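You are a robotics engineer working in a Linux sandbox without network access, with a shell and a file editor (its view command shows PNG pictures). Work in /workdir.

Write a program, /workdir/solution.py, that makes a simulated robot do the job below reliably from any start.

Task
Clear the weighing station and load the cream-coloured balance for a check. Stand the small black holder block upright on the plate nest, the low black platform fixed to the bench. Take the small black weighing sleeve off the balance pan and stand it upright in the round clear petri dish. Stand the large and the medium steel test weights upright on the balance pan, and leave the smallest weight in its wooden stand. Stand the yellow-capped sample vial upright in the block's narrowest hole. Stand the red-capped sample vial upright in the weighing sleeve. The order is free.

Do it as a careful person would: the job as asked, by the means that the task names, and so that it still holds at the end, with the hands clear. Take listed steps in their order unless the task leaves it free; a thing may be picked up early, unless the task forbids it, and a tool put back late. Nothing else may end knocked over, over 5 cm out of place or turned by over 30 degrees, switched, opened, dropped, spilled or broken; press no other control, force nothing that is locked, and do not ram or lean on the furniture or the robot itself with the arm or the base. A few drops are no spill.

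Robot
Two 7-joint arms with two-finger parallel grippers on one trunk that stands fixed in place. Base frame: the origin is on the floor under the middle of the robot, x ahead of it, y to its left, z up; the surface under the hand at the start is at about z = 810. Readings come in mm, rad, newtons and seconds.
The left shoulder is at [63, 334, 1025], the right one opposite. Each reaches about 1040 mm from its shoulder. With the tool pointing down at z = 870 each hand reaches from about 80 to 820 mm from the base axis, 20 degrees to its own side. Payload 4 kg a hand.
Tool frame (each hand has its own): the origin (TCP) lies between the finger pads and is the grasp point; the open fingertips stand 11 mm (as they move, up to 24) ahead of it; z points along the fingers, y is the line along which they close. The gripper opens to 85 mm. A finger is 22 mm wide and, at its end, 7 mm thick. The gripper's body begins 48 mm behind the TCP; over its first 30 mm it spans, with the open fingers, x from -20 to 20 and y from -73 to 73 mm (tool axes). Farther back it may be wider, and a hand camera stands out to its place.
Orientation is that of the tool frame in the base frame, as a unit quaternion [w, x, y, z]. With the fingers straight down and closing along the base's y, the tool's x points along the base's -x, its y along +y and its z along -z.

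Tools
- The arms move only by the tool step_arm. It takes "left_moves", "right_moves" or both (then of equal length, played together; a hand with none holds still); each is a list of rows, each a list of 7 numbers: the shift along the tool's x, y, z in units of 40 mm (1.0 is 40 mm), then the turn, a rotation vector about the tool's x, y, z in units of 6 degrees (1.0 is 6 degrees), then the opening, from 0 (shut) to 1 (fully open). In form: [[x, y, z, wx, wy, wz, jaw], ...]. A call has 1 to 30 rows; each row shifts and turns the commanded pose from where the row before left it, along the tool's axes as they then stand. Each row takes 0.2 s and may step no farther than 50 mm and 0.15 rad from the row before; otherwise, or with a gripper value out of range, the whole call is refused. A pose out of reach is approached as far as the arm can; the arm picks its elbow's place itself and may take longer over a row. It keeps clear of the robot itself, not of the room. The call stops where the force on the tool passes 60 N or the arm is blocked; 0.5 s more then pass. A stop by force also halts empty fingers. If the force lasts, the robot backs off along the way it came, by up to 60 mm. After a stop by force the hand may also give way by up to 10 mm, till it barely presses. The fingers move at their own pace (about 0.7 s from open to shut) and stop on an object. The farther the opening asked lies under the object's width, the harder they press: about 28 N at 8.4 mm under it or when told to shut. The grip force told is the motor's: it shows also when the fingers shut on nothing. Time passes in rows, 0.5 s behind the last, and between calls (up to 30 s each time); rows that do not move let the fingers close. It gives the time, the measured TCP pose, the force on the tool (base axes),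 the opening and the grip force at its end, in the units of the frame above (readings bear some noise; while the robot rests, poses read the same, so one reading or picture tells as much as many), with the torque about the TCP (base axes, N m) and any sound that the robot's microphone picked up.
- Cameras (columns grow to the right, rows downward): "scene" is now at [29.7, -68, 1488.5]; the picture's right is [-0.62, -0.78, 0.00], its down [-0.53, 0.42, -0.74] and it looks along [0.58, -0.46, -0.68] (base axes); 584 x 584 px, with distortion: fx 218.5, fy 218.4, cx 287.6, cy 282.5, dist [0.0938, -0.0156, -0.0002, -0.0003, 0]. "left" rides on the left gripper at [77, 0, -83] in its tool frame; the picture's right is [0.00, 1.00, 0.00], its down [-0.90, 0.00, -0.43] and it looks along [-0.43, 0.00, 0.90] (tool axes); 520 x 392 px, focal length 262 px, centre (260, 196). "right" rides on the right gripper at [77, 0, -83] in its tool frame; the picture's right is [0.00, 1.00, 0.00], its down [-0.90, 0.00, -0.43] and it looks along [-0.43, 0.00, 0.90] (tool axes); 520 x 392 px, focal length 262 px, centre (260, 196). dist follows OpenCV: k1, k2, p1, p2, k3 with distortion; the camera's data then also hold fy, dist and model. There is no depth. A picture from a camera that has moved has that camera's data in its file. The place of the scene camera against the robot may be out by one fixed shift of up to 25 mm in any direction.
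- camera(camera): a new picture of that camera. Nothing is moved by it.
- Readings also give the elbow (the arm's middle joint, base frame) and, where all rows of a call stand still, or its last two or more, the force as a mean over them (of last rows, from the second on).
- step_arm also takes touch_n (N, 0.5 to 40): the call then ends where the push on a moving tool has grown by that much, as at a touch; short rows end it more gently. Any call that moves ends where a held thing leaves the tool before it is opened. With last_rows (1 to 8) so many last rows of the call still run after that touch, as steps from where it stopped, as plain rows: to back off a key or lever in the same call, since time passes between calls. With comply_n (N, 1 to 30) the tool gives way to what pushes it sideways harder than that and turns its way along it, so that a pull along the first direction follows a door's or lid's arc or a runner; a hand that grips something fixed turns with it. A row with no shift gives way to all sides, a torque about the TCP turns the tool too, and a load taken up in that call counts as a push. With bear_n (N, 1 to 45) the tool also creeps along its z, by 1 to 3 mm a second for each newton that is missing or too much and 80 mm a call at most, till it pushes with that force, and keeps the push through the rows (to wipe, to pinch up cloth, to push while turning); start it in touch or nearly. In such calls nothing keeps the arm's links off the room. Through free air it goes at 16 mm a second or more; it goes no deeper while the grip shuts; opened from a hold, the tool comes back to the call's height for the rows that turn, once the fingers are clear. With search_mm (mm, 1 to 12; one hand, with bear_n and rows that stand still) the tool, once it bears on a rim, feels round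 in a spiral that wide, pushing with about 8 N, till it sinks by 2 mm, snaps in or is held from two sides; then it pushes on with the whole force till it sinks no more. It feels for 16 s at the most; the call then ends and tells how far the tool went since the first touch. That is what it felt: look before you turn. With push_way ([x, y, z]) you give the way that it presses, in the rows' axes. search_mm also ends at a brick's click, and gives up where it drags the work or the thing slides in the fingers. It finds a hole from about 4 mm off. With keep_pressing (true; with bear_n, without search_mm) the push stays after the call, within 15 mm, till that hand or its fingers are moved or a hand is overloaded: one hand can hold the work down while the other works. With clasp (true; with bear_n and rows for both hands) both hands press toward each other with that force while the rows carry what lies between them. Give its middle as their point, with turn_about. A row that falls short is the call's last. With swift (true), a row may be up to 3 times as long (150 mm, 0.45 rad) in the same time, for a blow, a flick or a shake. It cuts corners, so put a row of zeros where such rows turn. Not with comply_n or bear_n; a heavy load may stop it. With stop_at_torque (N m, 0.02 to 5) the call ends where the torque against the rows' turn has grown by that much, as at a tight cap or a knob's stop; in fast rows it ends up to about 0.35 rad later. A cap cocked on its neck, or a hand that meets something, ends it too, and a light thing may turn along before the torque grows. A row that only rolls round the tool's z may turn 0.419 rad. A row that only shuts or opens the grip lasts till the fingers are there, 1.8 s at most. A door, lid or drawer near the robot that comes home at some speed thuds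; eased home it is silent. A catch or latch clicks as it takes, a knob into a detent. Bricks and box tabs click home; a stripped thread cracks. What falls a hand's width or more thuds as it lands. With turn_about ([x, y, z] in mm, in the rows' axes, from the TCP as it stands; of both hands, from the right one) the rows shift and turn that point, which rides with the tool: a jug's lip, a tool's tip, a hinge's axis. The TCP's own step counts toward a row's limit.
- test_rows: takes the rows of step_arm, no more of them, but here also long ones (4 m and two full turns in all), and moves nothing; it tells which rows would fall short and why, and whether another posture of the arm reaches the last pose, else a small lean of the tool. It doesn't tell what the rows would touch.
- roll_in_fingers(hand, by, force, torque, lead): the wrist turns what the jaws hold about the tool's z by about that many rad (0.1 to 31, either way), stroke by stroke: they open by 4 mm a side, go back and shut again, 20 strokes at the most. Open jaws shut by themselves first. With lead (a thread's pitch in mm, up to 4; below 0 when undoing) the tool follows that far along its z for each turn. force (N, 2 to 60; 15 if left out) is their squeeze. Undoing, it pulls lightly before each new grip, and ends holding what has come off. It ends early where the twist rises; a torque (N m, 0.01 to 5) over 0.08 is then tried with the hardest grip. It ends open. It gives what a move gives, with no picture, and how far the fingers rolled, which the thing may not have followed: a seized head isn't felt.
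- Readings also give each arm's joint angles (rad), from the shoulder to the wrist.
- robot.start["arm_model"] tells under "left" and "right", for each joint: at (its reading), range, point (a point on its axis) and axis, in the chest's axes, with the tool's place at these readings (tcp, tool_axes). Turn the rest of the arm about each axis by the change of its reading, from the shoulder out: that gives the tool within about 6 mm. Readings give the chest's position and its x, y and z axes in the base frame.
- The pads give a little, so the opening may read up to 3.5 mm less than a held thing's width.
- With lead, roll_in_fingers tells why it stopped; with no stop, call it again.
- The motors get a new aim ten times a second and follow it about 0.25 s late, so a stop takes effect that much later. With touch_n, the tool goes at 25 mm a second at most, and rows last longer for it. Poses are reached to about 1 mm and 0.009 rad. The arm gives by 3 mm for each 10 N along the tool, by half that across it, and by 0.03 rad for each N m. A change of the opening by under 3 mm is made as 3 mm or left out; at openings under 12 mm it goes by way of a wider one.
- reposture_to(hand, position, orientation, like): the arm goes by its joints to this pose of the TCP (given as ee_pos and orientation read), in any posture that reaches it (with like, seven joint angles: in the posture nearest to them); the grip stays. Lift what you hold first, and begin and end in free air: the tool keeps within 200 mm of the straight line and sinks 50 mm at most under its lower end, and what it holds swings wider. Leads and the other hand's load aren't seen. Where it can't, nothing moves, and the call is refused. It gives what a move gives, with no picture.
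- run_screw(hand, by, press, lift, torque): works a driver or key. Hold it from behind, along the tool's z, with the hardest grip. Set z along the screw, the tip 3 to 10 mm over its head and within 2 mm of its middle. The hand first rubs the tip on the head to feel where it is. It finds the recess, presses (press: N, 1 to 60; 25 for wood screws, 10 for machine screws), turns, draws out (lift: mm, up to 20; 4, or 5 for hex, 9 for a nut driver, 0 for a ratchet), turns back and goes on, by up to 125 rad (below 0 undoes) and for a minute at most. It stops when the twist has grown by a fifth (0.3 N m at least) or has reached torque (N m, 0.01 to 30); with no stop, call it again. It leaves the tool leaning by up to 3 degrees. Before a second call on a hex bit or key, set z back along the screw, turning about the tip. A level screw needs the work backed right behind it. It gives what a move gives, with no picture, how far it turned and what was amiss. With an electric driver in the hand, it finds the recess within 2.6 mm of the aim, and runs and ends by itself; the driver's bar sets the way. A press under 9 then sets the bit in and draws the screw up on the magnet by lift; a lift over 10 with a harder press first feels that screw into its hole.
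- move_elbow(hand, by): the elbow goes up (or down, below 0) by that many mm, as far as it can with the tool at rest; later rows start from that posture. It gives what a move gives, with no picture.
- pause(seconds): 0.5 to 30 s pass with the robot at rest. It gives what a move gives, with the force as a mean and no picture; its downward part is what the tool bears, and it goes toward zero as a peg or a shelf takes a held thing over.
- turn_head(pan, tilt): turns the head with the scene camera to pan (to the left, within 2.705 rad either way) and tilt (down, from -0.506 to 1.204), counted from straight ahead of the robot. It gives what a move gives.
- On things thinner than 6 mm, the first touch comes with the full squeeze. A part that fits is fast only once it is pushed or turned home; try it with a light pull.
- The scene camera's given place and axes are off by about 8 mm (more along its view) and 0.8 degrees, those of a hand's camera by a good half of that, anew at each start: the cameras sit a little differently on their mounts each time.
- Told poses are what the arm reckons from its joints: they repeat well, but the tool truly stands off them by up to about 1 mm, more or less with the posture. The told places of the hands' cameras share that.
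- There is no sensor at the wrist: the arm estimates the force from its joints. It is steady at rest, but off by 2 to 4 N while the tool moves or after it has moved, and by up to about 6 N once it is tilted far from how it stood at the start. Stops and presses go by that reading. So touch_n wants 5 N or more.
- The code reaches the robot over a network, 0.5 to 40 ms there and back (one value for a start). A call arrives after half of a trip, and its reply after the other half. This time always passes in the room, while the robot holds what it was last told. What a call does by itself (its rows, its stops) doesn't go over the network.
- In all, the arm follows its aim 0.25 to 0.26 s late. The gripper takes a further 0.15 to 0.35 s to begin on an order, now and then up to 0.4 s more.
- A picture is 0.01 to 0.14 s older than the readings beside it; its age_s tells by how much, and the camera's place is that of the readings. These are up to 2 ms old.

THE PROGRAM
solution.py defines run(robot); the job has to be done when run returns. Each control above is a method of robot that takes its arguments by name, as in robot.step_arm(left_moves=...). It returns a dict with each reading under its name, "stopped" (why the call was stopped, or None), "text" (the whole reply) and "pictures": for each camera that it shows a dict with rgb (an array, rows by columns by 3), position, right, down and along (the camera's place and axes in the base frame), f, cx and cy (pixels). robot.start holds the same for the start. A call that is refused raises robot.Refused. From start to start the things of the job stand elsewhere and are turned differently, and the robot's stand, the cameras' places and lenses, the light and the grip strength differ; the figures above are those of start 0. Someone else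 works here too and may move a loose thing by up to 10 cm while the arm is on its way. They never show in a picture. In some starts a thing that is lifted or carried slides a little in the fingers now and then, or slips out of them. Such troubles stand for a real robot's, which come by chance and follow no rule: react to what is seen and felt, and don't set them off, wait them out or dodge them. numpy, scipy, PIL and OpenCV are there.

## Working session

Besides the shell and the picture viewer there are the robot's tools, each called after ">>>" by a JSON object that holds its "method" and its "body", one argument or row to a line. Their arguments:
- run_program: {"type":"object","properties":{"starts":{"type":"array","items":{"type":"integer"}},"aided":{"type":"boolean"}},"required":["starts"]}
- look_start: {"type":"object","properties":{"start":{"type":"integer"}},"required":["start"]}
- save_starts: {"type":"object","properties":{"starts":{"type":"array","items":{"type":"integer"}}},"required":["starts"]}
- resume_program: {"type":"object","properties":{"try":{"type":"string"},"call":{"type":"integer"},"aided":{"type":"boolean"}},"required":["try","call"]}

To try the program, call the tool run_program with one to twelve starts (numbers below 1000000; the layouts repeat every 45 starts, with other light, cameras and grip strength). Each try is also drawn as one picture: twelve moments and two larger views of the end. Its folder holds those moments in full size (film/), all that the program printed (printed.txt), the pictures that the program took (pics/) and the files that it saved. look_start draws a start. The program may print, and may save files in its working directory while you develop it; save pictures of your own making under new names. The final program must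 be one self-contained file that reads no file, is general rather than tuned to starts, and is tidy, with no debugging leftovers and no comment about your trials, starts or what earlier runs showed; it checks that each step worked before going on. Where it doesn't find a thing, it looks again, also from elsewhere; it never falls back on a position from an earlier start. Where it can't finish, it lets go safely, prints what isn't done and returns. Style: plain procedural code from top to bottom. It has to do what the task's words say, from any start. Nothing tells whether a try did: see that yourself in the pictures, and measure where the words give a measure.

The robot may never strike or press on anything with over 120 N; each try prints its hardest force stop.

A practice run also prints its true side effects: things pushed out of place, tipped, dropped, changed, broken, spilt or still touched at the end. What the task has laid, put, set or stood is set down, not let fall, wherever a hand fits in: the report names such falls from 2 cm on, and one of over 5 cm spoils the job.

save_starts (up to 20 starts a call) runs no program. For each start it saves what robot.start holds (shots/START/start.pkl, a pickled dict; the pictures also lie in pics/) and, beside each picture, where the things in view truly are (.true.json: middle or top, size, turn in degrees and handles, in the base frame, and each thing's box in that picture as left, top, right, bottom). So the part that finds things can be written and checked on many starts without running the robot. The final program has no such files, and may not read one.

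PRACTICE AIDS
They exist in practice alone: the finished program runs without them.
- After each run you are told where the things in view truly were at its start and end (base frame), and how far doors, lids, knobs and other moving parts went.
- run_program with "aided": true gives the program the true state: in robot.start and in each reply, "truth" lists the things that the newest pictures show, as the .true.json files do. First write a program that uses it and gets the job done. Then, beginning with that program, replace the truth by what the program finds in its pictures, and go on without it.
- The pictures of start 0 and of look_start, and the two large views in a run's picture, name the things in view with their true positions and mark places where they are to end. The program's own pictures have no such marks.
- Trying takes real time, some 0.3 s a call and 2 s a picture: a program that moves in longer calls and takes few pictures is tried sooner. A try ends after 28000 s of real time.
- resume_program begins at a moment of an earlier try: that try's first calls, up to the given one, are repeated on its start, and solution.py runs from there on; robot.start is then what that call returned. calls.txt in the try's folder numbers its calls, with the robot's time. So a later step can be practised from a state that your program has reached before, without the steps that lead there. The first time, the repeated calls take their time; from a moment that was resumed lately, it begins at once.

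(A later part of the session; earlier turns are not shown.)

View /tmp/m.png

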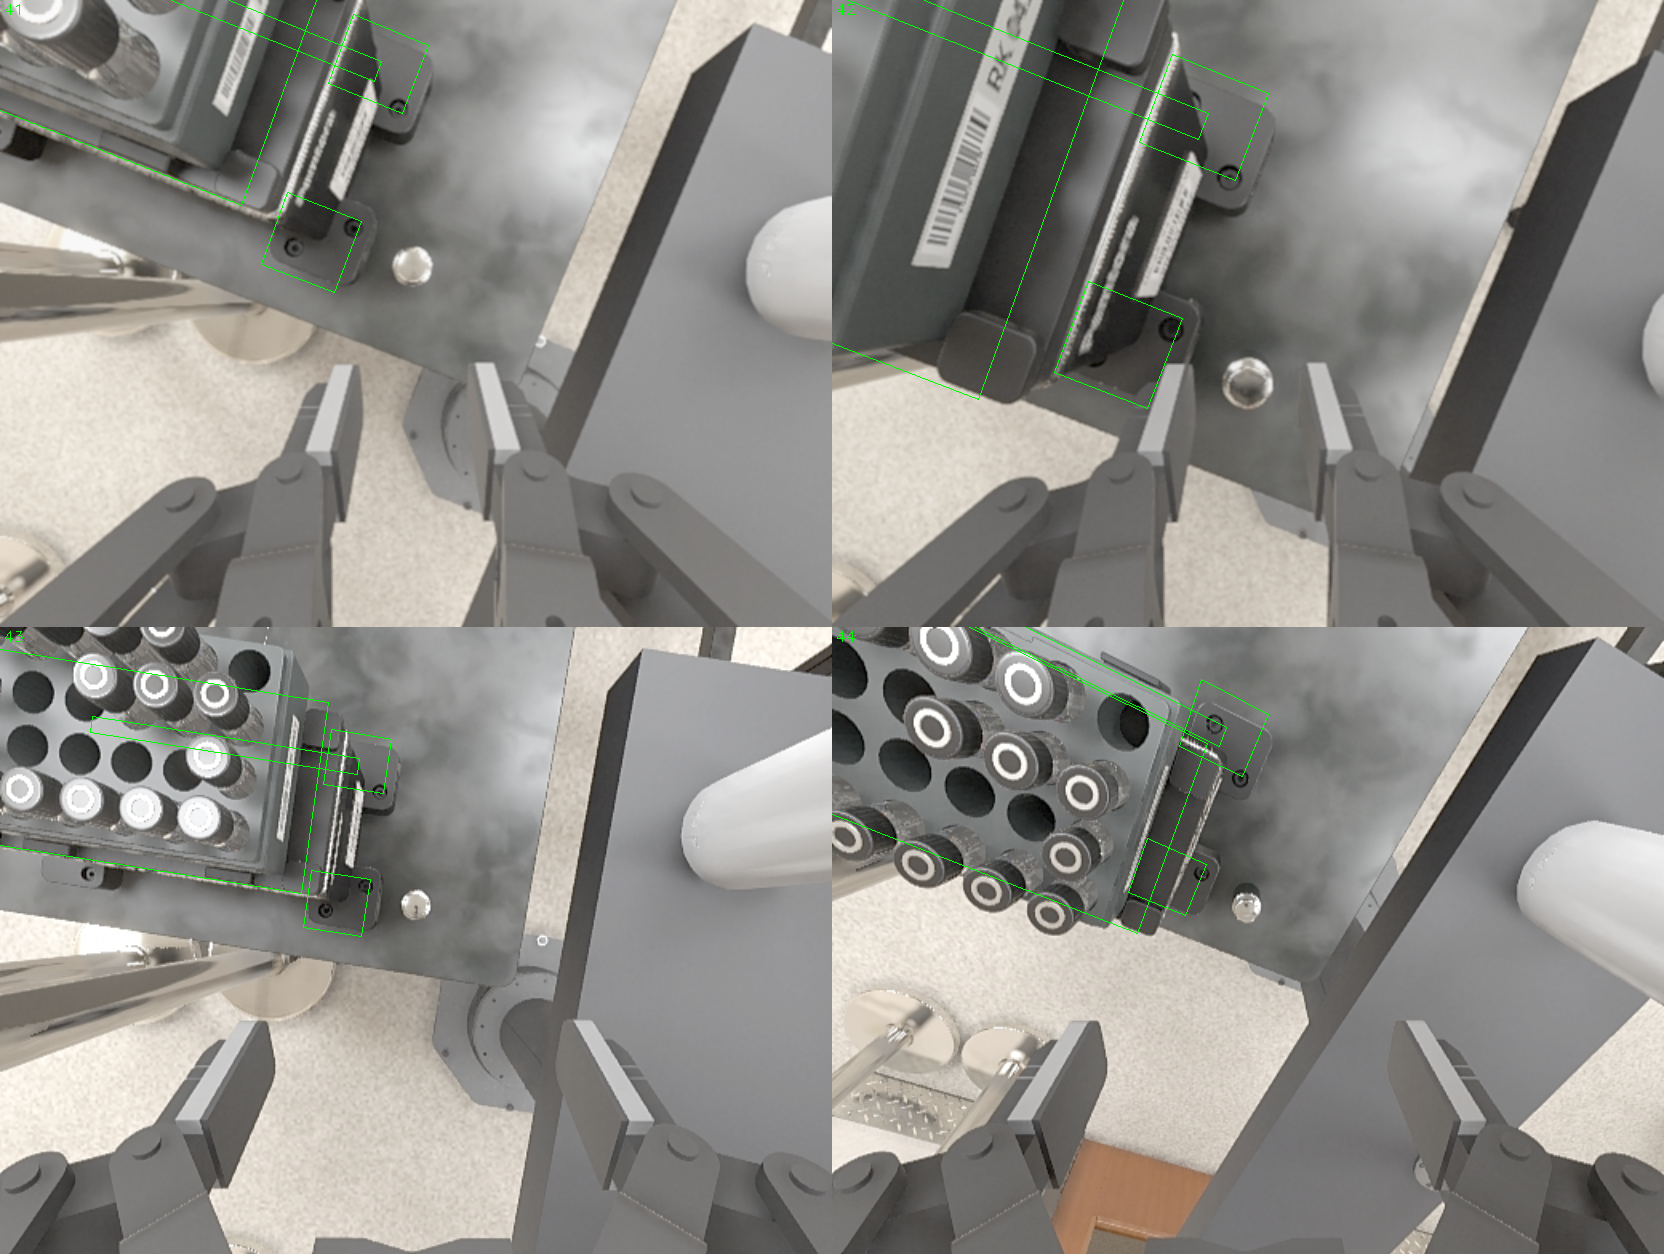

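```bash
cd /workdir; ls src dev; wc -l src/*; cat src/10_head.py
```

```text
dev:
aid.py
ba.py
base.py
bias.py
build.sh
cab.py
crops.py
data.py
exp_base.py
exp_hook.py
exp_ins.py
exp_lay.py
exp_peck.py
exp_sway.py
explore.py
fing.py
fix.py
forces.py
geo.py
geofit.py
layouts.py
lb.py
lb2.py
lg
lt
lw.pkl
lw.py
lw2.py
lyblock.py
lying.py
lyrect.py
lytest.py
mc.py
mem.py
mont.py
off.py
offplan.py
post.py
poststat.py
rect.py
show.py
src_027
src_030
sub.py
sum.sh
trials.sh
wrap.py
wset.py
wtest.py
wtest2.py
wtest3.py

src:
10_head.py
20_room.py
30_plan.py
40_move.py
50_look.py
60_see.py
70_find.py
80_search.py
90_job.py
  119 src/10_head.py
  188 src/20_room.py
  254 src/30_plan.py
  151 src/40_move.py
   69 src/50_look.py
  103 src/60_see.py
  219 src/70_find.py
  217 src/80_search.py
  236 src/90_job.py
 1556 total
"""Clear the weighing station and load the balance.

Lengths are in mm and angles in degrees. A pose is (x, y, z, heading, tilt) of the TCP in the base
frame: the hand camera stands toward `heading`, and the fingers point out by `tilt` toward that
side. A sixth number, where there is one, leans the whole hand to its right.
The bench frame has its origin under the middle of the plate nest and x along the nest's long side.
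A loose thing is known by the point `at` on the surface under its middle, by its `turn` and by
whether it is `lying`; the top of a lying thing points toward `turn`.
"""
import cv2
import numpy as np
from scipy.optimize import least_squares
from scipy.spatial.transform import Rotation

SIDE = {"left": 1, "right": -1}
UPPER_ARM, FOREARM, HAND_LENGTH = 420.8, 314.4, 309.5
OPEN = 85.2
HIGH = 1200.0

BENCH_Z, DISH_Z, NEST_Z, BALANCE_Z, PAN_Z = 810.0, 814.0, 839.0, 856.0, 868.0
PAN = np.array([295.5, 463.0])
NARROW_HOLE = np.array([-12.4, 13.3])

# The station's equipment in the bench frame: x from, x to, y from, y to, bottom, top.
FIXTURES = np.array([
    [-160, 700, -700, 582, 0, BENCH_Z],  # bench
    [-57, -19, 436, 470, 0, 821],  # shaker: four feet, rail, body, rack, vials
    [111, 149, 436, 470, 0, 821],
    [-57, -19, 525, 562, 0, 821],
    [111, 149, 525, 562, 0, 821],
    [-39, 131, 451, 461, 0, 821],
    [-39, 131, 459, 542, 0, 905],
    [-27, 101, 449, 537, 898, 930],
    [-21, 95, 455, 531, 898, 951],
    [195, 226, 392, 534, 0, 860],  # balance: front bar, base, pan, tower, display, lugs
    [224, 366, 395, 531, 0, BALANCE_Z],
    [255.5, 335.5, 431, 495, 0, PAN_Z],
    [362, 530, 392, 535, 0, 1040],
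    [385, 530, 388, 538, 0, 1105],
    [378, 402, 372, 555, 0, 872],
    [-64, 64, -43, 43, 0, NEST_Z],  # nest and its corner tabs
    [-70, -55, -47, -33, 0, 845],
    [-70, -55, 33, 47, 0, 845],
    [55, 70, -47, -33, 0, 845],
    [55, 70, 33, 47, 0, 845],
    [-27, 7, 81, 153, 0, 935],  # clamp, its jaws and vial, and the vial's cap on the bench
    [-20, 0, 96, 138, 0, 960],
    [-18, -2, 109, 125, 0, 986],
    [-69, -54, 270, 285, 0, 820],
    [425, 540, -75, 25, 0, 1090],  # plate hotel
    [225, 700, 660, 810, 0, 970],  # barrier posts and belt
    [-620, -268, -132, 68, 0, 900],  # control box
    [-51, 80, -288, -199, 0, 826],  # well plate and tube rack
    [-213, -85, -278, -188, 0, 862],
], float)

# The clamp's hoses, the shaker's two leads and the balance's cord: a radius and points along them.
CABLES = [
    (7, [(-18, 155, 850), (-16, 190, 852), (0, 215, 853), (25, 232, 853), (80, 252, 832), (95, 272, 820), (105, 283, 815)]),
    (7, [(-18, 155, 830), (-17, 190, 830), (-4, 210, 824), (20, 230, 816), (42, 251, 813), (85, 275, 813)]),
    (5, [(104, 283, 815), (100, 300, 821), (99, 335, 822), (107, 360, 829), (117, 380, 840), (141, 420, 871), (149, 440, 879),
         (150, 455, 880), (143, 464, 879), (131, 466, 878)]),
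    (3.5, [(96, 340, 820), (103, 380, 825), (110, 400, 830), (130, 440, 853), (140, 457, 863), (140, 474, 868), (131, 476, 868)]),
    (10, [(445, 369, 815), (475, 374, 945), (505, 380, 1075)]),
]

# Radius and height of each loose thing, its width in the fingers, and how far over its foot they
# end: as a rule, and where room is short.
SHAPES = {
    "dish": dict(radius=44.0, height=14.0),
    "block": dict(radius=33.0, height=53.0, width=51.0, grips=(25.0, 36.0)),
    "red vial": dict(radius=7.5, height=46.0, width=15.0, grips=(26.0, 17.0)),
    "yellow vial": dict(radius=7.5, height=46.0, width=15.0, grips=(31.0, 17.0)),
    "large weight": dict(radius=11.0, height=39.0, width=22.0, grips=(8.0, 15.0)),
    "medium weight": dict(radius=9.0, height=30.0, width=18.0, grips=(6.0, 12.0)),
    "sleeve": dict(radius=12.5, height=22.0, width=19.5, grips=(7.0, 12.0)),
}
BLOCK_HALF = np.array([23.0, 25.5])
NARROW, BROAD = 1, 2  # the sides that the block can lie on

# What each thing is to stand in, how far its floor lies over its foot, and how deep it is.
HOLDERS = {"sleeve": ("dish", 4.0, 0.0), "red vial": ("sleeve", 3.0, 17.0), "yellow vial": ("block", 25.0, 28.0)}

state = {}


def wrap(angle, period=360.0):
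    return (angle + period / 2) % period - period / 2


def unit(vectors):
    return vectors / np.maximum(np.linalg.norm(vectors, axis=-1, keepdims=True), 1e-9)


def apart(first, second):
    """Level distance between points."""
    return np.linalg.norm(np.asarray(first)[..., :2] - np.asarray(second)[..., :2], axis=-1)


def turned(points, angle):
    """Points (x, y, ...) turned about the vertical."""
    points = np.array(points, float)
    c, s = np.cos(np.radians(angle)), np.sin(np.radians(angle))
    points[..., :2] = points[..., :2] @ np.array([[c, s], [-s, c]])
    return points


def from_bench(points):
    points = turned(points, state["bench"][2])
    points[..., :2] += state["bench"][:2]
    return points


def to_bench(points):
    points = np.array(points, float)
    points[..., :2] -= state["bench"][:2]
    return turned(points, -state["bench"][2])
```

```bash
cd /workdir; cat src/20_room.py src/30_plan.py
```

```text
# ---------------------------------------------------------------- the arm and the room around it

def axes_of(heading, tilt, lean=0.0):
    """The tool's axes as columns."""
    heading, tilt, lean = (np.radians(angle)[..., None] for angle in np.broadcast_arrays(heading, tilt, lean))
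    ahead = np.cos(heading) * [1, 0, 0] + np.sin(heading) * [0, 1, 0]
    up = np.cos(lean) * [0, 0, 1] + np.sin(lean) * np.cross(ahead, [0, 0, 1])
    x, z = np.cos(tilt) * ahead + np.sin(tilt) * up, np.sin(tilt) * ahead - np.cos(tilt) * up
    return np.stack([x, np.cross(z, x), z], -1)


def axes_at(poses):
    return axes_of(*np.moveaxis(poses[..., 3:], -1, 0))


def shoulder(hand):
    return np.array([60.0, 330.0 * SIDE[hand], 1025.0])


def bearing(hand, points):
    offset = np.asarray(points)[..., :2] - shoulder(hand)[:2]
    return np.degrees(np.arctan2(offset[..., 1], offset[..., 0]))


def unwound(hand, poses):
    """The same poses with the heading that the wrist reaches without passing its stop."""
    poses = np.array(poses, float)
    poses[..., 3] = bearing(hand, poses) + wrap(poses[..., 3] - bearing(hand, poses))
    return poses


def angle_about(axis, start, end):
    return np.arctan2((np.cross(start, end) * axis).sum(-1), (start * end).sum(-1))


def posture(hand, poses):
    """Elbow, wrist and joint angles of the arm that holds these poses with its elbow up."""
    axes = axes_at(poses)
    tool = axes[..., 2]
    wrist = poses[..., :3] - HAND_LENGTH * tool
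    line = wrist - shoulder(hand)
    span = np.clip(np.linalg.norm(line, axis=-1, keepdims=True), 120, UPPER_ARM + FOREARM - 0.1)
    line = unit(line)
    up = unit([0, 0, 1] - line * line[..., 2:])
    along = (UPPER_ARM ** 2 - FOREARM ** 2 + span ** 2) / (2 * span)
    upper = along * line + np.sqrt(UPPER_ARM ** 2 - along ** 2) * up
    elbow = shoulder(hand) + upper
    fore, hinge = unit(wrist - elbow), np.cross(up, line)
    bend = unit(np.cross(fore, tool))
    side = SIDE[hand]
    joints = np.stack([-side * np.radians(bearing(hand, wrist)),
                       angle_about(hinge, np.array([0, 0, 1.0]), unit(upper)),
                       np.zeros(line.shape[:-1]),
                       angle_about(hinge, unit(upper), fore),
                       side * angle_about(fore, hinge, bend),
                       angle_about(bend, fore, tool),
                       side * angle_about(tool, bend, -axes[..., 1])], -1)
    return elbow, wrist, joints


def strain(hand, poses):
    """0 for an easy posture, 1 at the end of what the arm can do."""
    elbow, wrist, joints = posture(hand, poses)
    span, line = np.linalg.norm(wrist - shoulder(hand), axis=-1), unit(wrist - shoulder(hand))
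    hand_angle, forearm_angle = (np.arccos(np.clip((unit(part) * line).sum(-1), -1, 1)) for part in (poses[..., :3] - wrist, wrist - elbow))
    least_bend = hand_angle - forearm_angle  # wherever the elbow swings; at 0 the wrist may flip over
    roll, bend, spin = np.abs(np.moveaxis(joints[..., 4:], -1, 0))
    spin = np.where(roll < 2, spin, np.radians(abs(poses[..., 3] - bearing(hand, poses))) + 1.5)
    return np.max([0 * span, (span - 640) / 94.5, (380 - span) / 95, (260 - apart(poses, shoulder(hand))) / 90,
                   (0.3 - joints[..., 1]) / 0.25,
                   (0.5 - least_bend) / 0.55, (bend - 1.7) / 0.25, (roll - 1.2) / 2.1, (spin - 1.6) / 1.1,
                   abs(poses[..., 3] - bearing(hand, poses)) / 40 - 3,
                   (-SIDE[hand] * bearing(hand, wrist) - 55) / 30,
                   (SIDE[hand] * bearing(hand, wrist) - 100) / 30], axis=0)


def fingertip(gap):
    return np.sqrt(57.4 ** 2 - (gap / 2 - 5.6) ** 2) - 32.9


def hand_balls(gap):
    """Balls (x, y, z, radius) in the tool frame that cover the hand."""
    y, tip = gap / 2, fingertip(gap)
    pivot = np.array([0, y + 25.5, tip - 51, 8])
    knuckle = np.array([0, 55 + gap / 12, -63 - gap / 3.6, 9])
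    quarter = np.array([[7.5, y + 3.3, tip - 3.5, 3.5], [7, y + 4, tip - 13, 4.2], [6, y + 5.5, tip - 26, 5.5],
                        [6, y + 9, tip - 40, 8], [12, y / 2 + 9, tip / 2 - 62, 9], [0, 20, -76, 22],
                        pivot, knuckle, (pivot + knuckle) / 2])
    half = np.vstack([quarter, quarter[:5] * [-1, 1, 1, 1], [[62, 22, -158, 28], [-36, 10, -103, 22]]])
    middle = [[83, 0, -97, 26], [50, 0, -100, 24], [0, 0, -103, 42], [0, 0, -140, 40], [0, 0, -180, 40],
              [0, 0, -220, 44], [0, 0, -262, 50], [0, 0, -HAND_LENGTH, 58]]
    return np.vstack([half, half * [1, -1, 1, 1], middle])


def girth(name, thing):
    """How high the axis of a lying thing is over the surface, and its width in the fingers."""
    if name == "block":
        return (BLOCK_HALF[0], 2 * BLOCK_HALF[1]) if thing["lying"] == BROAD else (BLOCK_HALF[1], 2 * BLOCK_HALF[0])
    return SHAPES[name]["radius"], SHAPES[name]["width"]


def corners_of(name, thing):
    """Points around both ends of a loose thing."""
    radius, height = SHAPES[name]["radius"], SHAPES[name]["height"]
    points = np.array([turned([radius, 0, z], angle) for z in (0, height) for angle in range(0, 360, 45)])
    if name == "block":
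        points[:, :2] = np.clip(1.1 * points[:, :2], -BLOCK_HALF, BLOCK_HALF)
    if thing["lying"]:
        points = turned(points, 90 * (thing["lying"] != BROAD))[:, ::-1] + [-height / 2, 0, girth(name, thing)[0]]
    return thing["at"] + turned(points, thing["turn"])


def fixed_solids():
    """Rows of (x, y, half x, half y, bottom, top, ring, rounding) in the bench frame."""
    rows = [[(x0 + x1) / 2, (y0 + y1) / 2, (x1 - x0) / 2, (y1 - y0) / 2, bottom, top, 0, 0]
            for x0, x1, y0, y1, bottom, top in FIXTURES]
    for radius, points in CABLES:
        for start, end in zip(points, points[1:]):
            count = 1 + int(apart(start, end) / (1.7 * radius))
            rise = abs(end[2] - start[2]) / count / 2 + radius
            rows += [[x, y, 0, 0, z - rise, z + rise, 0, radius] for x, y, z in np.linspace(start, end, 2 * count + 1)[1::2]]
    return np.array(rows)


FIXED_SOLIDS = fixed_solids()


def loose_solids(skip=None):
    rows = []
    for name, thing in state["things"].items():
        if name != skip:
            radius, height = SHAPES[name]["radius"], SHAPES[name]["height"]
            if thing["lying"]:
                radius, height = np.hypot(girth(name, thing)[0], height / 2), 2 * girth(name, thing)[0]
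            ring, rounding = (radius - 1, 1.0) if name == "dish" else (0.0, radius)
            rows.append([*to_bench(thing["at"])[:2], 0, 0, 0, thing["at"][2] + height, ring, rounding])
    return np.reshape(rows, (-1, 8))


def distance_to(solids, points, far=100.0):
    """How far the points are from the nearest solid, up to `far`."""
    points = to_bench(points).astype(np.float32)
    least = np.full(points.shape[:-1], far, np.float32)
    x, y, z = (points[..., i].copy() for i in range(3))
    low, high = points.reshape(-1, 3).min(0) - far, points.reshape(-1, 3).max(0) + far
    half = solids[:, 2:4] + solids[:, 6:].sum(1, keepdims=True)
    near = (solids[:, :2] + half > low[:2]).all(1) & (solids[:, :2] - half < high[:2]).all(1) & (solids[:, 5] > low[2])
    for cx, cy, hx, hy, bottom, top, ring, rounding in solids[near].tolist():
        aside = np.sqrt(np.maximum(abs(x - cx) - hx, 0) ** 2 + np.maximum(abs(y - cy) - hy, 0) ** 2)
        aside = np.maximum(abs(aside - ring) - rounding, 0)
        least = np.minimum(least, np.sqrt(aside ** 2 + np.maximum(np.maximum(z - top, bottom - z), 0) ** 2))
    return least


def clearance(hand, poses, gap, skip=None, load=None):
    """Least free distance around the hand, the arm and the `load`, a set of points in the tool frame."""
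    solids, balls = np.vstack([FIXED_SOLIDS, loose_solids(skip)]), hand_balls(gap)
    if load is not None:
        balls = np.vstack([balls, np.column_stack([load, np.zeros(len(load))])])
    centres = poses[:, None, :3] + balls[:, :3] @ axes_at(poses).swapaxes(1, 2)
    column = np.where(centres[..., 2] < 1150, apart(centres, shoulder(hand)) - 70, np.inf)
    least = (np.minimum(distance_to(solids, centres), column) - balls[:, 3]).min(1)
    elbow, wrist, _ = posture(hand, poses)
    forearm = elbow[:, None] + np.linspace(0, 0.85, 6)[:, None] * (wrist - elbow)[:, None]
    room = distance_to(solids, forearm).min(1) - 53
    return np.minimum(least, np.maximum(0.4 * room, room - 12))  # the elbow may swing a little


def surface_under(points):
    """The points moved onto the surface below them; their z is nan where no loose thing can rest."""
    points = np.column_stack([points[:, :2], np.full(len(points), BENCH_Z)])
    x, y = to_bench(points).T[:2]
    for x0, x1, y0, y1, bottom, top in FIXTURES:
        points[(x > x0 + 2) & (x < x1 - 2) & (y > y0 + 2) & (y < y1 - 2) & (points[:, 2] < top) & (bottom == 0), 2] = top
    points[~np.isin(points[:, 2], [BENCH_Z, NEST_Z, BALANCE_Z, PAN_Z]), 2] = np.nan
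    if "dish" in state["things"]:
        points[apart(points, state["things"]["dish"]["at"]) < 38, 2] = DISH_Z
    return points


def shifted(pose, up=0.0, back=0.0):
    pose = np.array(pose, float)
    pose[..., 2] += up
    pose[..., 0] -= back * np.cos(np.radians(pose[..., 3]))
    pose[..., 1] -= back * np.sin(np.radians(pose[..., 3]))
    return pose


# ---------------------------------------------------------------- choosing grips and paths

TILTS = (-30, -22, -10, 0, 10, 22, 30, 38, 46, 54, 62, 68, 74)
SWIVELS = np.arange(-150, 151, 10.0)
FINGER_LENGTH, FINGER_HALF, CORNER = 24.0, 11.0, 4.5
SLANT_RISE = 14.0


def poses_holding(hand, point, headings, tilt, hold):
    """Poses that bring `hold`, a point in the tool frame, to the given point; without headings, from all sides in reach."""
    if headings is None:
        headings = bearing(hand, point) + SWIVELS / (5 if apart(point, shoulder(hand)) > 980 else 1)
    at = point - axes_of(headings, tilt) @ hold
    return unwound(hand, np.column_stack([at, headings, np.full(len(at), tilt)]))


def standing_grips(name, thing, cramped):
    """Ways to hold a standing thing; where room is short, also off its middle or at another height."""
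    usual, other = SHAPES[name]["grips"]
    ways = [(None, SHAPES[name]["width"])]
    if name == "block":
        ways = [(thing["turn"] + np.array([0, 180]), 2 * BLOCK_HALF[1]), (thing["turn"] + np.array([90, 270]), 2 * BLOCK_HALF[0])]
    grips = []
    for tilt in TILTS:
        s, c = np.sin(np.radians(tilt)), np.cos(np.radians(tilt))
        middle = FINGER_LENGTH / 2 * s
        by_corner = np.sign(tilt) * (FINGER_LENGTH * abs(s) + FINGER_HALF * c - CORNER)
        variants = [(middle, usual, 0.0)]
        for height, extra in ((usual, 0.0), ((usual + other) / 2, 0.3), (other, 0.5)) if cramped else ():
            if name == "block":
                variants += [(middle + aside, height, extra + abs(aside) / 15) for aside in (-12, 0, 12) if aside or extra]
                continue
            variants += [(middle, height, extra)] if extra else []
            if tilt and height + 2 * FINGER_HALF * abs(s) - CORNER * abs(s) / c < 0.66 * SHAPES[name]["height"]:
                variants += [(by_corner, height, extra + 1.6), ((middle + by_corner) / 2, height, extra + 0.6)]
        for ahead, height, extra in variants:
            hold = axes_of(0, tilt).T @ [ahead, 0, -height - FINGER_LENGTH * c - FINGER_HALF * abs(s)]
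            cost = min(((tilt - 34) / 35) ** 2 if "vial" in name else ((tilt - 25) / 45) ** 2, 2) + extra
            risk = 0 if "vial" not in name else np.inf if extra else 6 * (tilt < 10)
            grips += [dict(headings=headings, width=width, gap=width + (9 if cramped else 14), tilt=tilt, hold=hold, slant=0,
                           place_tilt=tilt, place_hold=hold, lying=False, cost=cost, risk=risk) for headings, width in ways]
    return grips


def lying_grip(name, thing, turn, width, tilt, ahead, cost, quarter=0):
    """A hold with the fingertips `ahead` of a lying thing's middle; it is set down a quarter turn on, or as it lay."""
    radius, height, axes = girth(name, thing)[0], SHAPES[name]["height"], axes_of(0, tilt)
    tool = np.array([ahead, 0, max(2.5 + FINGER_HALF * abs(axes[2, 0]), radius - 8)]) - FINGER_LENGTH * axes[:, 2]
    hold, foot = -axes.T @ tool, axes.T @ ([-quarter * height / 2, 0, radius] - tool)
    return dict(headings=np.array([thing["turn"] + turn]), width=width, gap=width + 9, tilt=tilt, hold=hold, slant=0, turn=turn,
                place_tilt=tilt + 90 * quarter, place_hold=foot if quarter else hold, lying=not quarter, cost=cost, risk=np.inf)


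def lying_grips(name, thing, cramped):
    """Ways to hold a lying thing: from its top's side to stand it up, else by any part to lay it where there is room."""
    height, width = SHAPES[name]["height"], girth(name, thing)[1]
    upright, flat = [], []
    for way in (1, -1):
        for lean in (22, 30, 38, 46, 54, 62, 70):
            along = FINGER_HALF * np.cos(np.radians(lean)) - 0.28 * height
            upright.append(lying_grip(name, thing, 90 - 90 * way, width, -way * lean, way * along, 0, way))
        for tilt in (-46, -30, -15, 0, 10, 20, 30, 38, 46, 54, 62, 70):
            for share in (0, -0.3, 0.3, -0.55, 0.4):
                flat.append(lying_grip(name, thing, 90 - 90 * way, width, tilt, way * share * height, 5 + 3 * abs(share)))
            for aside in (0, -7, 7):
                flat.append(lying_grip(name, thing, 90 * way, height, tilt, aside, 6 + abs(aside) / 7))
    askew = [dict(grip, headings=grip["headings"] + [-25, -13, 13, 25], gap=grip["gap"] + 9, cost=grip["cost"] + 2) for grip in flat]
    return upright + flat + askew if cramped else upright


def best_poses(hand, name, groups, gap, slants):
    """From each group of poses around the thing, the one with most ease and room, and its cost."""
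    poses, back = np.vstack(groups), np.repeat(slants, [len(group) for group in groups])
    rise = np.where(back, SLANT_RISE, 35)
    hard = np.maximum(strain(hand, poses), strain(hand, shifted(poses, rise, back)))
    costs, within = np.where(hard < 1, 2.5 * hard ** 3 + 30 * np.maximum(hard - 0.9, 0), np.inf), np.flatnonzero(hard < 1)
    for share, weight in ((0, 0), (0.17, 4), (0.55, 0), (1, 2)):
        if len(within):
            room = clearance(hand, shifted(poses[within], share * rise[within], share * back[within]), gap, name)
            costs[within] += weight * (np.clip(1 - room / 8, 0, 1) + np.clip(1 - room / 16, 0, 1) ** 2)
            costs[within] += np.where(room < -1, np.inf, 3 * np.maximum(1.5 - room, 0))
            within = within[room >= -1]
    costs += 0.1 * ((poses[:, 3] - bearing(hand, poses)) / 60) ** 2
    for failed in state["failed"]:
        if failed["hand"] == hand:
            costs += 2 * ((apart(poses, failed["pose"]) < 40) & (abs(poses[:, 3:] - failed["pose"][3:]).max(1) < 15))
    best, first = [], 0
    for group in groups:
        i = first + costs[first:first + len(group)].argmin()
        best.append((poses[i], costs[i]))
        first += len(group)
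    return best


def picks(name, thing, cramped=False):
    """The grips that can be had on a thing, the cheapest first; where room is short, the hand may come in aslant."""
    grips, found = (lying_grips if thing["lying"] else standing_grips)(name, thing, cramped), []
    if cramped:
        grips += [dict(grip, slant=back * np.sign(grip["tilt"]), cost=grip["cost"] + 1.5)
                  for grip in grips if abs(grip["tilt"]) >= 20 for back in (14, SHAPES[name]["radius"] + 28)]
    for gap in {grip["gap"] for grip in grips}:
        alike = [grip for grip in grips if grip["gap"] == gap]
        for hand in SIDE:
            groups = [poses_holding(hand, thing["at"], grip["headings"], grip["tilt"], grip["hold"]) for grip in alike]
            for grip, (pose, cost) in zip(alike, best_poses(hand, name, groups, gap, [grip["slant"] for grip in alike])):
                if np.isfinite(cost):
                    found.append(dict(grip, hand=hand, pick=pose, cost=grip["cost"] + cost))
    return sorted(found, key=lambda grip: grip["cost"])


def finishing(grips):
    """The grips with which the thing can go to its end place; the risk of missing that adds to their cost."""
    return [dict(grip, cost=grip["cost"] + grip["risk"], final=True) for grip in grips if np.isfinite(grip["risk"])]


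def laying_headings(hand, target, grip):
    """Headings that lay a thing down with its top toward the arm, so that it can be stood up next."""
    return bearing(hand, target) + SWIVELS[abs(wrap(SWIVELS - grip["turn"])) > 115]


def best_place(name, grips, targets):
    """The cheapest plan that sets the thing down on one of the targets with one of the grips."""
    best = dict(cost=np.inf)
    for hand in SIDE:
        own = [grip for grip in grips if grip["hand"] == hand]
        for target in targets if own else []:
            groups = [poses_holding(hand, target, laying_headings(hand, target, grip) if grip["lying"] else None,
                                    grip["place_tilt"], grip["place_hold"]) for grip in own]
            for grip, (pose, cost) in zip(own, best_poses(hand, name, groups, max(grip["gap"] for grip in own), [0] * len(own))):
                if grip["cost"] + cost < best["cost"]:
                    best = dict(grip, cost=grip["cost"] + cost, place=pose, target=target)
    return best


def seat(name):
    """Where the thing's foot belongs in its holder, as the holder stands now."""
    holder, floor, _ = HOLDERS[name]
    stand = state["things"][holder]
    return stand["at"] + turned(np.r_[NARROW_HOLE * (holder == "block"), floor], stand["turn"])


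def in_place(name):
    things = state["things"]
    if name not in things or things[name]["lying"]:
        return False
    at = things[name]["at"]
    if name in HOLDERS:
        return in_place(HOLDERS[name][0]) and apart(at, seat(name)) < (31 if name == "sleeve" else 5) and abs(at[2] - seat(name)[2]) < 5
    if name == "block":
        return at[2] == NEST_Z and (abs(to_bench(at)[:2]) < [32, 16]).all()
    return name == "dish" or at[2] == PAN_Z and (abs(to_bench(at)[:2] - PAN) < [30, 22]).all()


def targets(name):
    """Free places where the thing is to end."""
    if name in HOLDERS and not in_place(HOLDERS[name][0]):
        return [from_bench([0, 0, NEST_Z + 25])]
    if "vial" in name:
        return [seat(name)]
    if name == "sleeve":
        spots = seat(name) + [[0, 0, 0]]
    elif name == "block":
        spots = from_bench([[0, 0, NEST_Z]])
    else:
        crowded = any(thing["at"][2] == PAN_Z for other, thing in state["things"].items() if other != name)
        spots = from_bench([[*(PAN + (x, y)), PAN_Z] for x in ((-19, 19) if crowded else (17,)) for y in (-10, 10)])
    return list(spots[distance_to(loose_solids(name), spots) > SHAPES[name]["radius"] + 4])


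def free_spots(name, near):
    """Places on the bench where the thing can stand well clear of everything, the nearest first."""
    x, y = np.meshgrid(np.arange(-100, 400, 50.0), np.arange(-130, 550, 50.0))
    spots = surface_under(from_bench(np.column_stack([x.ravel(), y.ravel()])))
    spots = spots[(spots[:, 2] == BENCH_Z) & (apart(spots, near) > 30)]
    spots = spots[distance_to(np.vstack([FIXED_SOLIDS[1:], loose_solids(name)]), spots) > SHAPES[name]["radius"] + 45]
    return spots[apart(spots, near).argsort()]


def plan_carry(name):
    """The best way to bring a thing to its place: in one go, or first to a spot on the bench."""
    thing, goals = state["things"][name], targets(name)
    ready = name not in HOLDERS or in_place(HOLDERS[name][0])
    for cramped in (False, True):
        grips = picks(name, thing, cramped)
        best = best_place(name, finishing(grips)[:150], goals if ready else [])
        if best["cost"] < 3.5:
            return best
    few = [grip for hand in SIDE for grip in [grip for grip in grips if grip["hand"] == hand][:12]]
    for spot in free_spots(name, thing["at"]) if few and goals else []:
        detour = 2.5 + apart(spot, thing["at"]) / 300
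        if grips[0]["cost"] + detour > best["cost"]:
            break
        first = best_place(name, few, [spot])
        if first["cost"] + detour < best["cost"]:
            there = dict(at=spot, turn=thing["turn"] + first["place"][3] - first["pick"][3], lying=first["lying"] and thing["lying"])
            again = picks(name, there)
            second = best_place(name, again, [spot]) if there["lying"] else best_place(name, finishing(again), goals)
            if first["cost"] + detour + second["cost"] < best["cost"]:
                best = dict(first, cost=first["cost"] + detour + second["cost"], final=False)
    return best


def next_carry():
    """The thing to move next and its plan: first what lies or is hard to reach, then what is easiest."""
    things, choices = state["things"], []
    for name in [name for name in things if not in_place(name) and state["tries"][name] < 14]:
        urgent = things[name]["lying"] or min(apart(things[name]["at"], shoulder(hand)) for hand in SIDE) > 990
        waits = name in HOLDERS and not in_place(HOLDERS[name][0])
        waits |= "weight" in name and "sleeve" in things and things["sleeve"]["at"][2] == PAN_Z
        if urgent or not waits:
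            plan = plan_carry(name)
            if np.isfinite(plan["cost"]):
                choices.append((plan["cost"] - 20 * urgent + 2 * state["tries"][name], name, plan))
    return min(choices, key=lambda choice: choice[0])[1:] if choices else (None, None)


def between(start, end, step, turn):
    change = np.abs(end - start)
    count = int(np.ceil(max(np.linalg.norm(change[:3]) / step, (change[3] + change[4]) / turn, 1)))
    return np.linspace(start, end, count + 1)[1:]


def route(hand, start, goal, gap, load=None):
    """Corner poses of a low, free path that rises, crosses over the loose things and comes down."""
    ends = np.array([start, goal])
    hang = FINGER_LENGTH if load is None else -(axes_at(ends) @ load.T)[:, 2].min()
    floor = BENCH_Z + SHAPES["block"]["height"] + 14 + hang
    rng, options = np.random.default_rng(0), []
    for height in np.arange(floor, HIGH + 30, 20):
        options.append([np.r_[end[:2], max(end[2], height), end[3:]] for end in ends])
    for i in range(600):
        first, last = (np.r_[end[:2], max(end[2], rng.uniform(floor - 25, floor + 120)), end[3:]] for end in ends)
        via = first + (last - first) * rng.uniform(0.1, 0.9) + rng.normal(0, [130, 130, 0, 25, 12 * (load is None)])
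        via[2] = rng.uniform(floor, HIGH + 20)
        options.append([shifted(first, back=i % 2 * rng.uniform(-30, 50)), via, shifted(last, back=i % 2 * rng.uniform(-30, 50))])

    def length(corners):
        steps = np.diff([start, *corners, goal], axis=0) * [1, 1, 1 if load is None else 3, 1, 1]
        return np.linalg.norm(steps, axis=1).sum() + 80 * len(corners)

    at_ends, options = clearance(hand, ends, gap, load=load), sorted(options, key=length)
    for limit, margin in ((0.8, 22), (0.97, 14), (1.05, 8)):
        for corners in options:
            path = np.array([start, *corners, goal])
            poses = np.vstack([between(a, b, 15, 6) for a, b in zip(path, path[1:])])
            away = apart(poses[:, None], ends) + abs(poses[:, None, 3:] - ends[:, 3:]).sum(-1)
            if (strain(hand, poses) > np.maximum(limit, (strain(hand, ends) + 0.08 - away / 1500).max(1))).any():
                continue
            needed = np.minimum(margin, (np.minimum(0.8 * at_ends, 8) - 0.3 + 0.12 * away).min(1))
            if (clearance(hand, poses, gap, load=load) >= needed).all():
                return [pose for pose, before in zip(path[1:], path) if np.abs(pose - before).max() > 0.01]
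    return None
```

```bash
cd /workdir; cat src/40_move.py src/50_look.py src/60_see.py
```

```text
# ---------------------------------------------------------------- moving

def tool_frame(hand):
    w, x, y, z = state["reading"][hand + "_orientation"]
    return np.array(state["reading"][hand + "_ee_pos"]), Rotation.from_quat([x, y, z, w]).as_matrix()


def pose_now(hand):
    at, axes = tool_frame(hand)
    heading = np.degrees(np.arctan2(axes[0, 1], -axes[1, 1]))
    heading = state["heading"][hand] + wrap(heading - state["heading"][hand])
    return np.r_[at, heading, np.degrees(np.arctan2(axes[2, 0], -axes[2, 2]))]


def finger_gap(hand):
    return state["reading"][hand + "_finger_gap"]


def load_of(hand):
    """Points around what the hand holds, in the tool frame, or None."""
    return state["held"]["load"] if state["held"] and state["held"]["hand"] == hand else None


def command(control, **arguments):
    """Give the robot an order; True if it was neither refused nor stopped."""
    try:
        state["reading"] = getattr(state["robot"], control)(**arguments)
    except state["robot"].Refused:
        return False
    return not state["reading"]["stopped"]


def play(hand, rows, **options):
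    rows = [[float(value) for value in (*row, state["gap"][hand] / OPEN)] for row in rows]
    return all(command("step_arm", **{hand + "_moves": rows[first:first + 30]}, **options) for first in range(0, len(rows), 30))


def steer(hand, poses, **options):
    """Take the tool through these poses, each in as few rows as it can."""
    (at, axes), rows = tool_frame(hand), []
    for pose in poses:
        shift, turn = pose[:3] - at, Rotation.from_matrix(axes.T @ axes_at(pose)).as_rotvec()
        count = 1 + int(max(np.linalg.norm(shift) / 48, np.linalg.norm(turn) / 0.14))
        for _ in range(count):
            rows.append(np.r_[shift @ axes / 40, np.degrees(turn) / 6] / count)
            axes = axes @ Rotation.from_rotvec(turn / count).as_matrix()
        at = pose[:3]
    return play(hand, rows, **options)


def move(hand, pose, step=36.0, rest=0, **options):
    """Go straight to the pose; True if the hand got there."""
    went = steer(hand, [*between(pose_now(hand), pose, step, 7.0)] + [pose] * rest, **options)
    state["heading"][hand] = pose[3] if went else pose_now(hand)[3]
    return went and np.abs(pose_now(hand) - pose).max() < 7


def move_exactly(hand, pose):
    went = move(hand, pose, step=15, rest=2)
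    for _ in range(3):
        if went and apart(pose_now(hand), pose) > 0.35:
            went = move(hand, pose, rest=2)
    return went


def set_fingers(hand, gap):
    if gap != state["gap"][hand]:
        state["gap"][hand] = gap
        play(hand, [np.zeros(6)] * 4)


def still_held(hand):
    """Whether the fingers, once they have had time to shut further, are still kept apart by the load."""
    if state["reading"]["stopped"]:
        play(hand, [np.zeros(6)] * 4)
    return finger_gap(hand) > 5


def wound_up(hand):
    joints = np.array(state["reading"][hand + "_joint angles"])
    plain = posture(hand, pose_now(hand))[2]
    return abs(joints - plain)[[0, 2]].max() > 1.2 or plain[5] > 0.5 and abs(joints - plain)[[4, 6]].max() > 1.6


def straighten_arm(hand):
    """Bring an arm that stands high above the room back to its plain elbow-up posture."""
    pose = pose_now(hand)
    x, y, z, w = Rotation.from_matrix(axes_at(pose)).as_quat()
    command("reposture_to", hand=hand, position=pose[:3].tolist(), orientation=[w, x, y, z], like=posture(hand, pose)[2].tolist())


def raise_elbow(hand):
    sunk = posture(hand, pose_now(hand))[0][2] - state["reading"][hand + "_elbow"][2]
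    if sunk > 30:
        command("move_elbow", hand=hand, by=float(sunk))


def follow(hand, goal):
    corners = route(hand, pose_now(hand), goal, finger_gap(hand), load_of(hand))
    for pose in corners or []:
        if not move(hand, pose):
            return False
        raise_elbow(hand)
    return corners is not None


def high_pose(hand, direction, radius=500.0, tilt=10.0):
    return np.r_[shoulder(hand)[:2] + turned([radius, 0], direction), HIGH, direction, tilt]


def swing(hand, goal):
    """Go round the shoulder, above everything in the room."""
    start = bearing(hand, pose_now(hand))
    arc = bearing(hand, goal) - start
    for share in np.linspace(0, 1, 2 + int(abs(arc) / 50))[1:-1]:
        move(hand, high_pose(hand, start + share * arc), step=45)
    return move(hand, goal, step=45)


def rise_high(hand):
    for _ in range(4):
        pose = pose_now(hand)
        if pose[2] > HIGH - 15 or follow(hand, high_pose(hand, bearing(hand, pose))):
            return True
        move(hand, shifted(pose_now(hand), up=40), step=10)
    return False


def park(hand):
    if not state["parked"][hand] and rise_high(hand):
        swing(hand, high_pose(hand, 75.0 * SIDE[hand]))
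        if wound_up(hand):
            straighten_arm(hand)
        state["parked"][hand] = True


def travel(hand, goal):
    """Take a hand to a pose by a free path, with the other arm out of the way."""
    park("left" if hand == "right" else "right")
    if state["parked"][hand]:
        state["parked"][hand] = False
        swing(hand, high_pose(hand, bearing(hand, goal)))
    loaded = load_of(hand) is not None
    if (loaded or not wound_up(hand)) and follow(hand, goal):
        return True
    if loaded and not still_held(hand) or not rise_high(hand):
        return False
    straighten_arm(hand)
    return follow(hand, goal)


# ---------------------------------------------------------------- taking pictures

PITCH = np.radians(25.5)
MOUNT_AT = np.array([77.0, 0.0, -83.5])
MOUNT_AXES = np.array([[0, 1, 0], [-np.cos(PITCH), 0, -np.sin(PITCH)], [-np.sin(PITCH), 0, np.cos(PITCH)]]).T


def view_of(hand, picture):
    """A hand camera's picture, with the place of the resting tool when it was taken."""
    at, axes = tool_frame(hand)
    view = dict(hand=hand, rgb=np.asarray(picture["rgb"]), f=picture["f"], centre=np.array([picture["cx"], picture["cy"]]),
                at=at, axes=axes, gap=finger_gap(hand), load=load_of(hand))
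    if view["gap"] > OPEN - 0.6 and len(state["finger views"][hand]) < 20:
        state["finger views"][hand].append(view)
    return view


def look(hand):
    command("pause", seconds=0.5)
    return view_of(hand, state["robot"].camera(camera=hand)["pictures"][hand])


def hidden(eyes, points):
    """Whether tall equipment stands between the eyes and the points."""
    start = to_bench(points)
    ray = to_bench(eyes) - start
    ray = np.where(abs(ray) < 1e-6, 1e-6, ray)
    blocked = np.zeros(ray.shape[:-1], bool)
    for x0, x1, y0, y1, bottom, top in FIXTURES[(FIXTURES[:, 5] > 855) & (FIXTURES[:, 2] < 600)]:
        low, high = ([x0 + 2, y0 + 2, bottom] - start) / ray, ([x1 - 2, y1 - 2, top - 3] - start) / ray
        blocked |= np.maximum(np.minimum(low, high).max(-1), 0) < np.minimum(np.maximum(low, high).min(-1), 1)
    return blocked


def viewpoint(point, distance, earlier, side):
    """A hand and a pose from which the camera sees the point well: not as the `earlier` views did, or low from one side."""
    best = (np.inf, None, None)
    for hand in SIDE:
        swivel, tilt, far = (a.ravel() for a in np.meshgrid(np.arange(-105, 106, 15.0), np.arange(-15, 76, 7.5), [1, 1.25, 1.6]))
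        heading = bearing(hand, point) + swivel
        axes = axes_of(heading, tilt)
        eyes = point - distance * far[:, None] * (axes @ MOUNT_AXES @ unit(np.array([0, -0.1, 1])))
        poses = unwound(hand, np.column_stack([eyes - axes @ MOUNT_AT, heading, tilt]))
        hard = strain(hand, poses)
        cost = (hard / 0.7) ** 2 + ((tilt - 22) / 35) ** 2 + (swivel / 100) ** 2 + 2 * (far - 1)
        cost += 0.8 * state["parked"][hand] + 100 * (hard > 0.85) + 100 * (poses[:, 2] < 905)
        cost += 100 * (clearance(hand, poses, OPEN) < 25)
        for offset in ([0, 0, 0], [7, 7, 0], [7, -7, 0], [-7, 7, 0], [-7, -7, 0]):
            cost += 3 * hidden(eyes, point + offset)
        for view in earlier:
            cost += 3 * (np.linalg.norm(unit(eyes - point) - unit(camera_of(view)[0] - point), axis=1) < 0.35)
        if side is not None:
            cost += 10 * np.linalg.norm(unit(eyes - point) - turned([0.7, 0, 0.7], side), axis=1)
        if cost.min() < best[0]:
            best = (cost.min(), hand, poses[cost.argmin()])
    return best[1:] if best[0] < 100 else (None, None)


def look_at(point, distance, count=1, earlier=(), side=None):
    """Up to `count` views of a point, each from another side."""
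    views = []
    for _ in range(count):
        hand, pose = viewpoint(np.asarray(point, float), distance, [*earlier, *views], side)
        if hand and travel(hand, pose):
            set_fingers(hand, OPEN)
            views.append(look(hand))
    return views


# ---------------------------------------------------------------- the cameras

# The fingers' edges are rounded, which makes the camera seem to sit off its place by this much.
EDGE_OFFSET = np.array([-0.2, 0.0, 1.0, 0.28, 0.0, 0.0])


def mounted(shift):
    """Place and axes of a hand camera in the tool frame, for a small error of its mount."""
    return MOUNT_AT + MOUNT_AXES @ shift[:3], MOUNT_AXES @ Rotation.from_rotvec(np.radians(shift[3:])).as_matrix()


def camera_of(view):
    at, axes = mounted(state["mount"][view["hand"]])
    return view["at"] + view["axes"] @ at, view["axes"] @ axes


def pixels(view, eye, axes, points):
    seen = (points - eye) @ axes
    return view["centre"] + view["f"] * seen[..., :2] / np.maximum(seen[..., 2:], 1)


def sample(image, uv):
    uv = np.asarray(uv, np.float32)
    return cv2.remap(image, uv[..., 0], uv[..., 1], cv2.INTER_LINEAR)


def finger_edges():
    """Points on the edges of the open fingers, the edges' directions and the sign of their contrast."""
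    y, tip, rows = OPEN / 2, 9.5, []
    edges = [((11, y + 1.3, tip - 6), (11, y + 1.3, tip - 35), 16, 1),
             ((11, y + 6.46, tip - 8), (11, y + 6.46, tip - 35), 16, -1),
             ((11, y + 2.3, tip - 3), (11, y + 5.5, tip - 3), 5, 0),
             ((11, y + 2.3, tip - 37), (11, y + 5.5, tip - 37), 5, 1),
             ((-11, y, tip - 6), (-11, y, tip - 33), 12, -1),
             ((6, y, tip), (-6, y, tip), 6, -1)]
    for side in (-1, 1):
        for start, end, count, sign in edges:
            points = np.linspace(start, end, count) * [1, side, 1]
            rows += [[*point, *unit(points[-1] - points[0]), sign * side] for point in points]
    rows = np.array(rows)
    return rows[:, :3], rows[:, 3:6], rows[:, 6]


def calibrate(hand):
    """Find how the camera sits on its mount from the open fingers in its pictures."""
    views = state["finger views"][hand]
    grey = cv2.GaussianBlur(np.mean([view["rgb"].mean(2) for view in views], 0).astype(np.float32), (0, 0), 0.7)
    points, tangents, signs = finger_edges()

    def seen(shift, offset=0.0):
        return pixels(views[0], *mounted(shift), points + offset)

    def normals(shift):
        return unit(seen(shift, tangents) - seen(shift))[:, ::-1] * [1, -1]

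    shift = np.zeros(6)
    grid = np.mgrid[-11:12, -11:12, -16:17:1.5].reshape(3, -1).T
    uv, soft = seen(shift, -(grid @ MOUNT_AXES.T)[:, None]), cv2.GaussianBlur(np.log(grey + 10), (0, 0), 1.2)
    slope = sample(soft, uv + normals(shift)) - sample(soft, uv - normals(shift))
    shift[:3] = grid[np.tanh(slope * signs / 0.08).sum(1).argmax()]
    for reach in (3, 2, 1.5):
        offsets, normal = np.arange(-reach, reach + 0.01, 0.1), normals(shift)
        uv = seen(shift)[:, None] + normal[:, None] * offsets[:, None]
        rise = sample(grey, uv + 0.7 * normal[:, None]) - sample(grey, uv - 0.7 * normal[:, None])
        rise = cv2.GaussianBlur(np.where(signs[:, None] == 0, abs(rise), rise * signs[:, None]), (0, 0), 3, sigmaY=0.01)
        peak = rise.argmax(1)
        found = uv[np.arange(len(uv)), peak]
        weight = np.clip(rise.max(1) / 20, 0, 1) * (peak > 0) * (peak < len(offsets) - 1)
        shift = least_squares(lambda s: np.r_[weight * ((seen(s) - found) * normal).sum(1), 0.3 * s[3:]],
                              shift, loss="cauchy", f_scale=0.3).x
    state["mount"][hand] = shift + EDGE_OFFSET


def open_area(view):
    """1 where the picture shows the room, 0 where it shows the fingers or what they hold."""
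    if "open" not in view:
        eye, axes = mounted(state["mount"][view["hand"]])
        y, tip = view["gap"] / 2, fingertip(view["gap"])
        parts = [((-11.5, 11.5), (y - 0.5, y + 7.5), (tip - 0.5, tip - 40)),
                 ((-12, 12), (y + 5, y + 13), (tip - 20, tip - 40)),
                 ((-15, 15), (y - 2, y + 20), (tip - 38, tip - 60)),
                 ((-15, 15), (y + 10, y + 33), (tip - 46, tip - 70)),
                 ((-20, 20), (0, 40), (-42, -75))]
        bodies = [np.array(np.meshgrid(*part)).reshape(3, -1).T * [1, side, 1] for part in parts for side in (-1, 1)]
        if view["load"] is not None:
            bodies.append(view["load"] + 0.15 * (view["load"] - view["load"].mean(0)))
        area = np.ones(view["rgb"].shape[:2], np.float32)
        for body in bodies:
            cv2.fillConvexPoly(area, cv2.convexHull(np.round(pixels(view, eye, axes, body)).astype(np.int32)), 0)
        area[:2], area[-2:], area[:, :2], area[:, -2:] = 0, 0, 0, 0
        view["open"] = area
    return view["open"]


def layers_of(view):
    """Brightness, redness and yellowness as logarithms, so that light and colour cast matter little; and plain brightness."""
    if "layers" not in view:
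        red, green, blue = np.moveaxis(np.log(view["rgb"].astype(np.float32) + 25), 2, 0)
        grey = view["rgb"].mean(2, dtype=np.float32)
        view["layers"] = np.dstack([np.log(grey + 10), red - 1.3 * green + 0.3 * blue, 1.5 * green - blue - 0.5 * red, grey / 300])
    return view["layers"]
```

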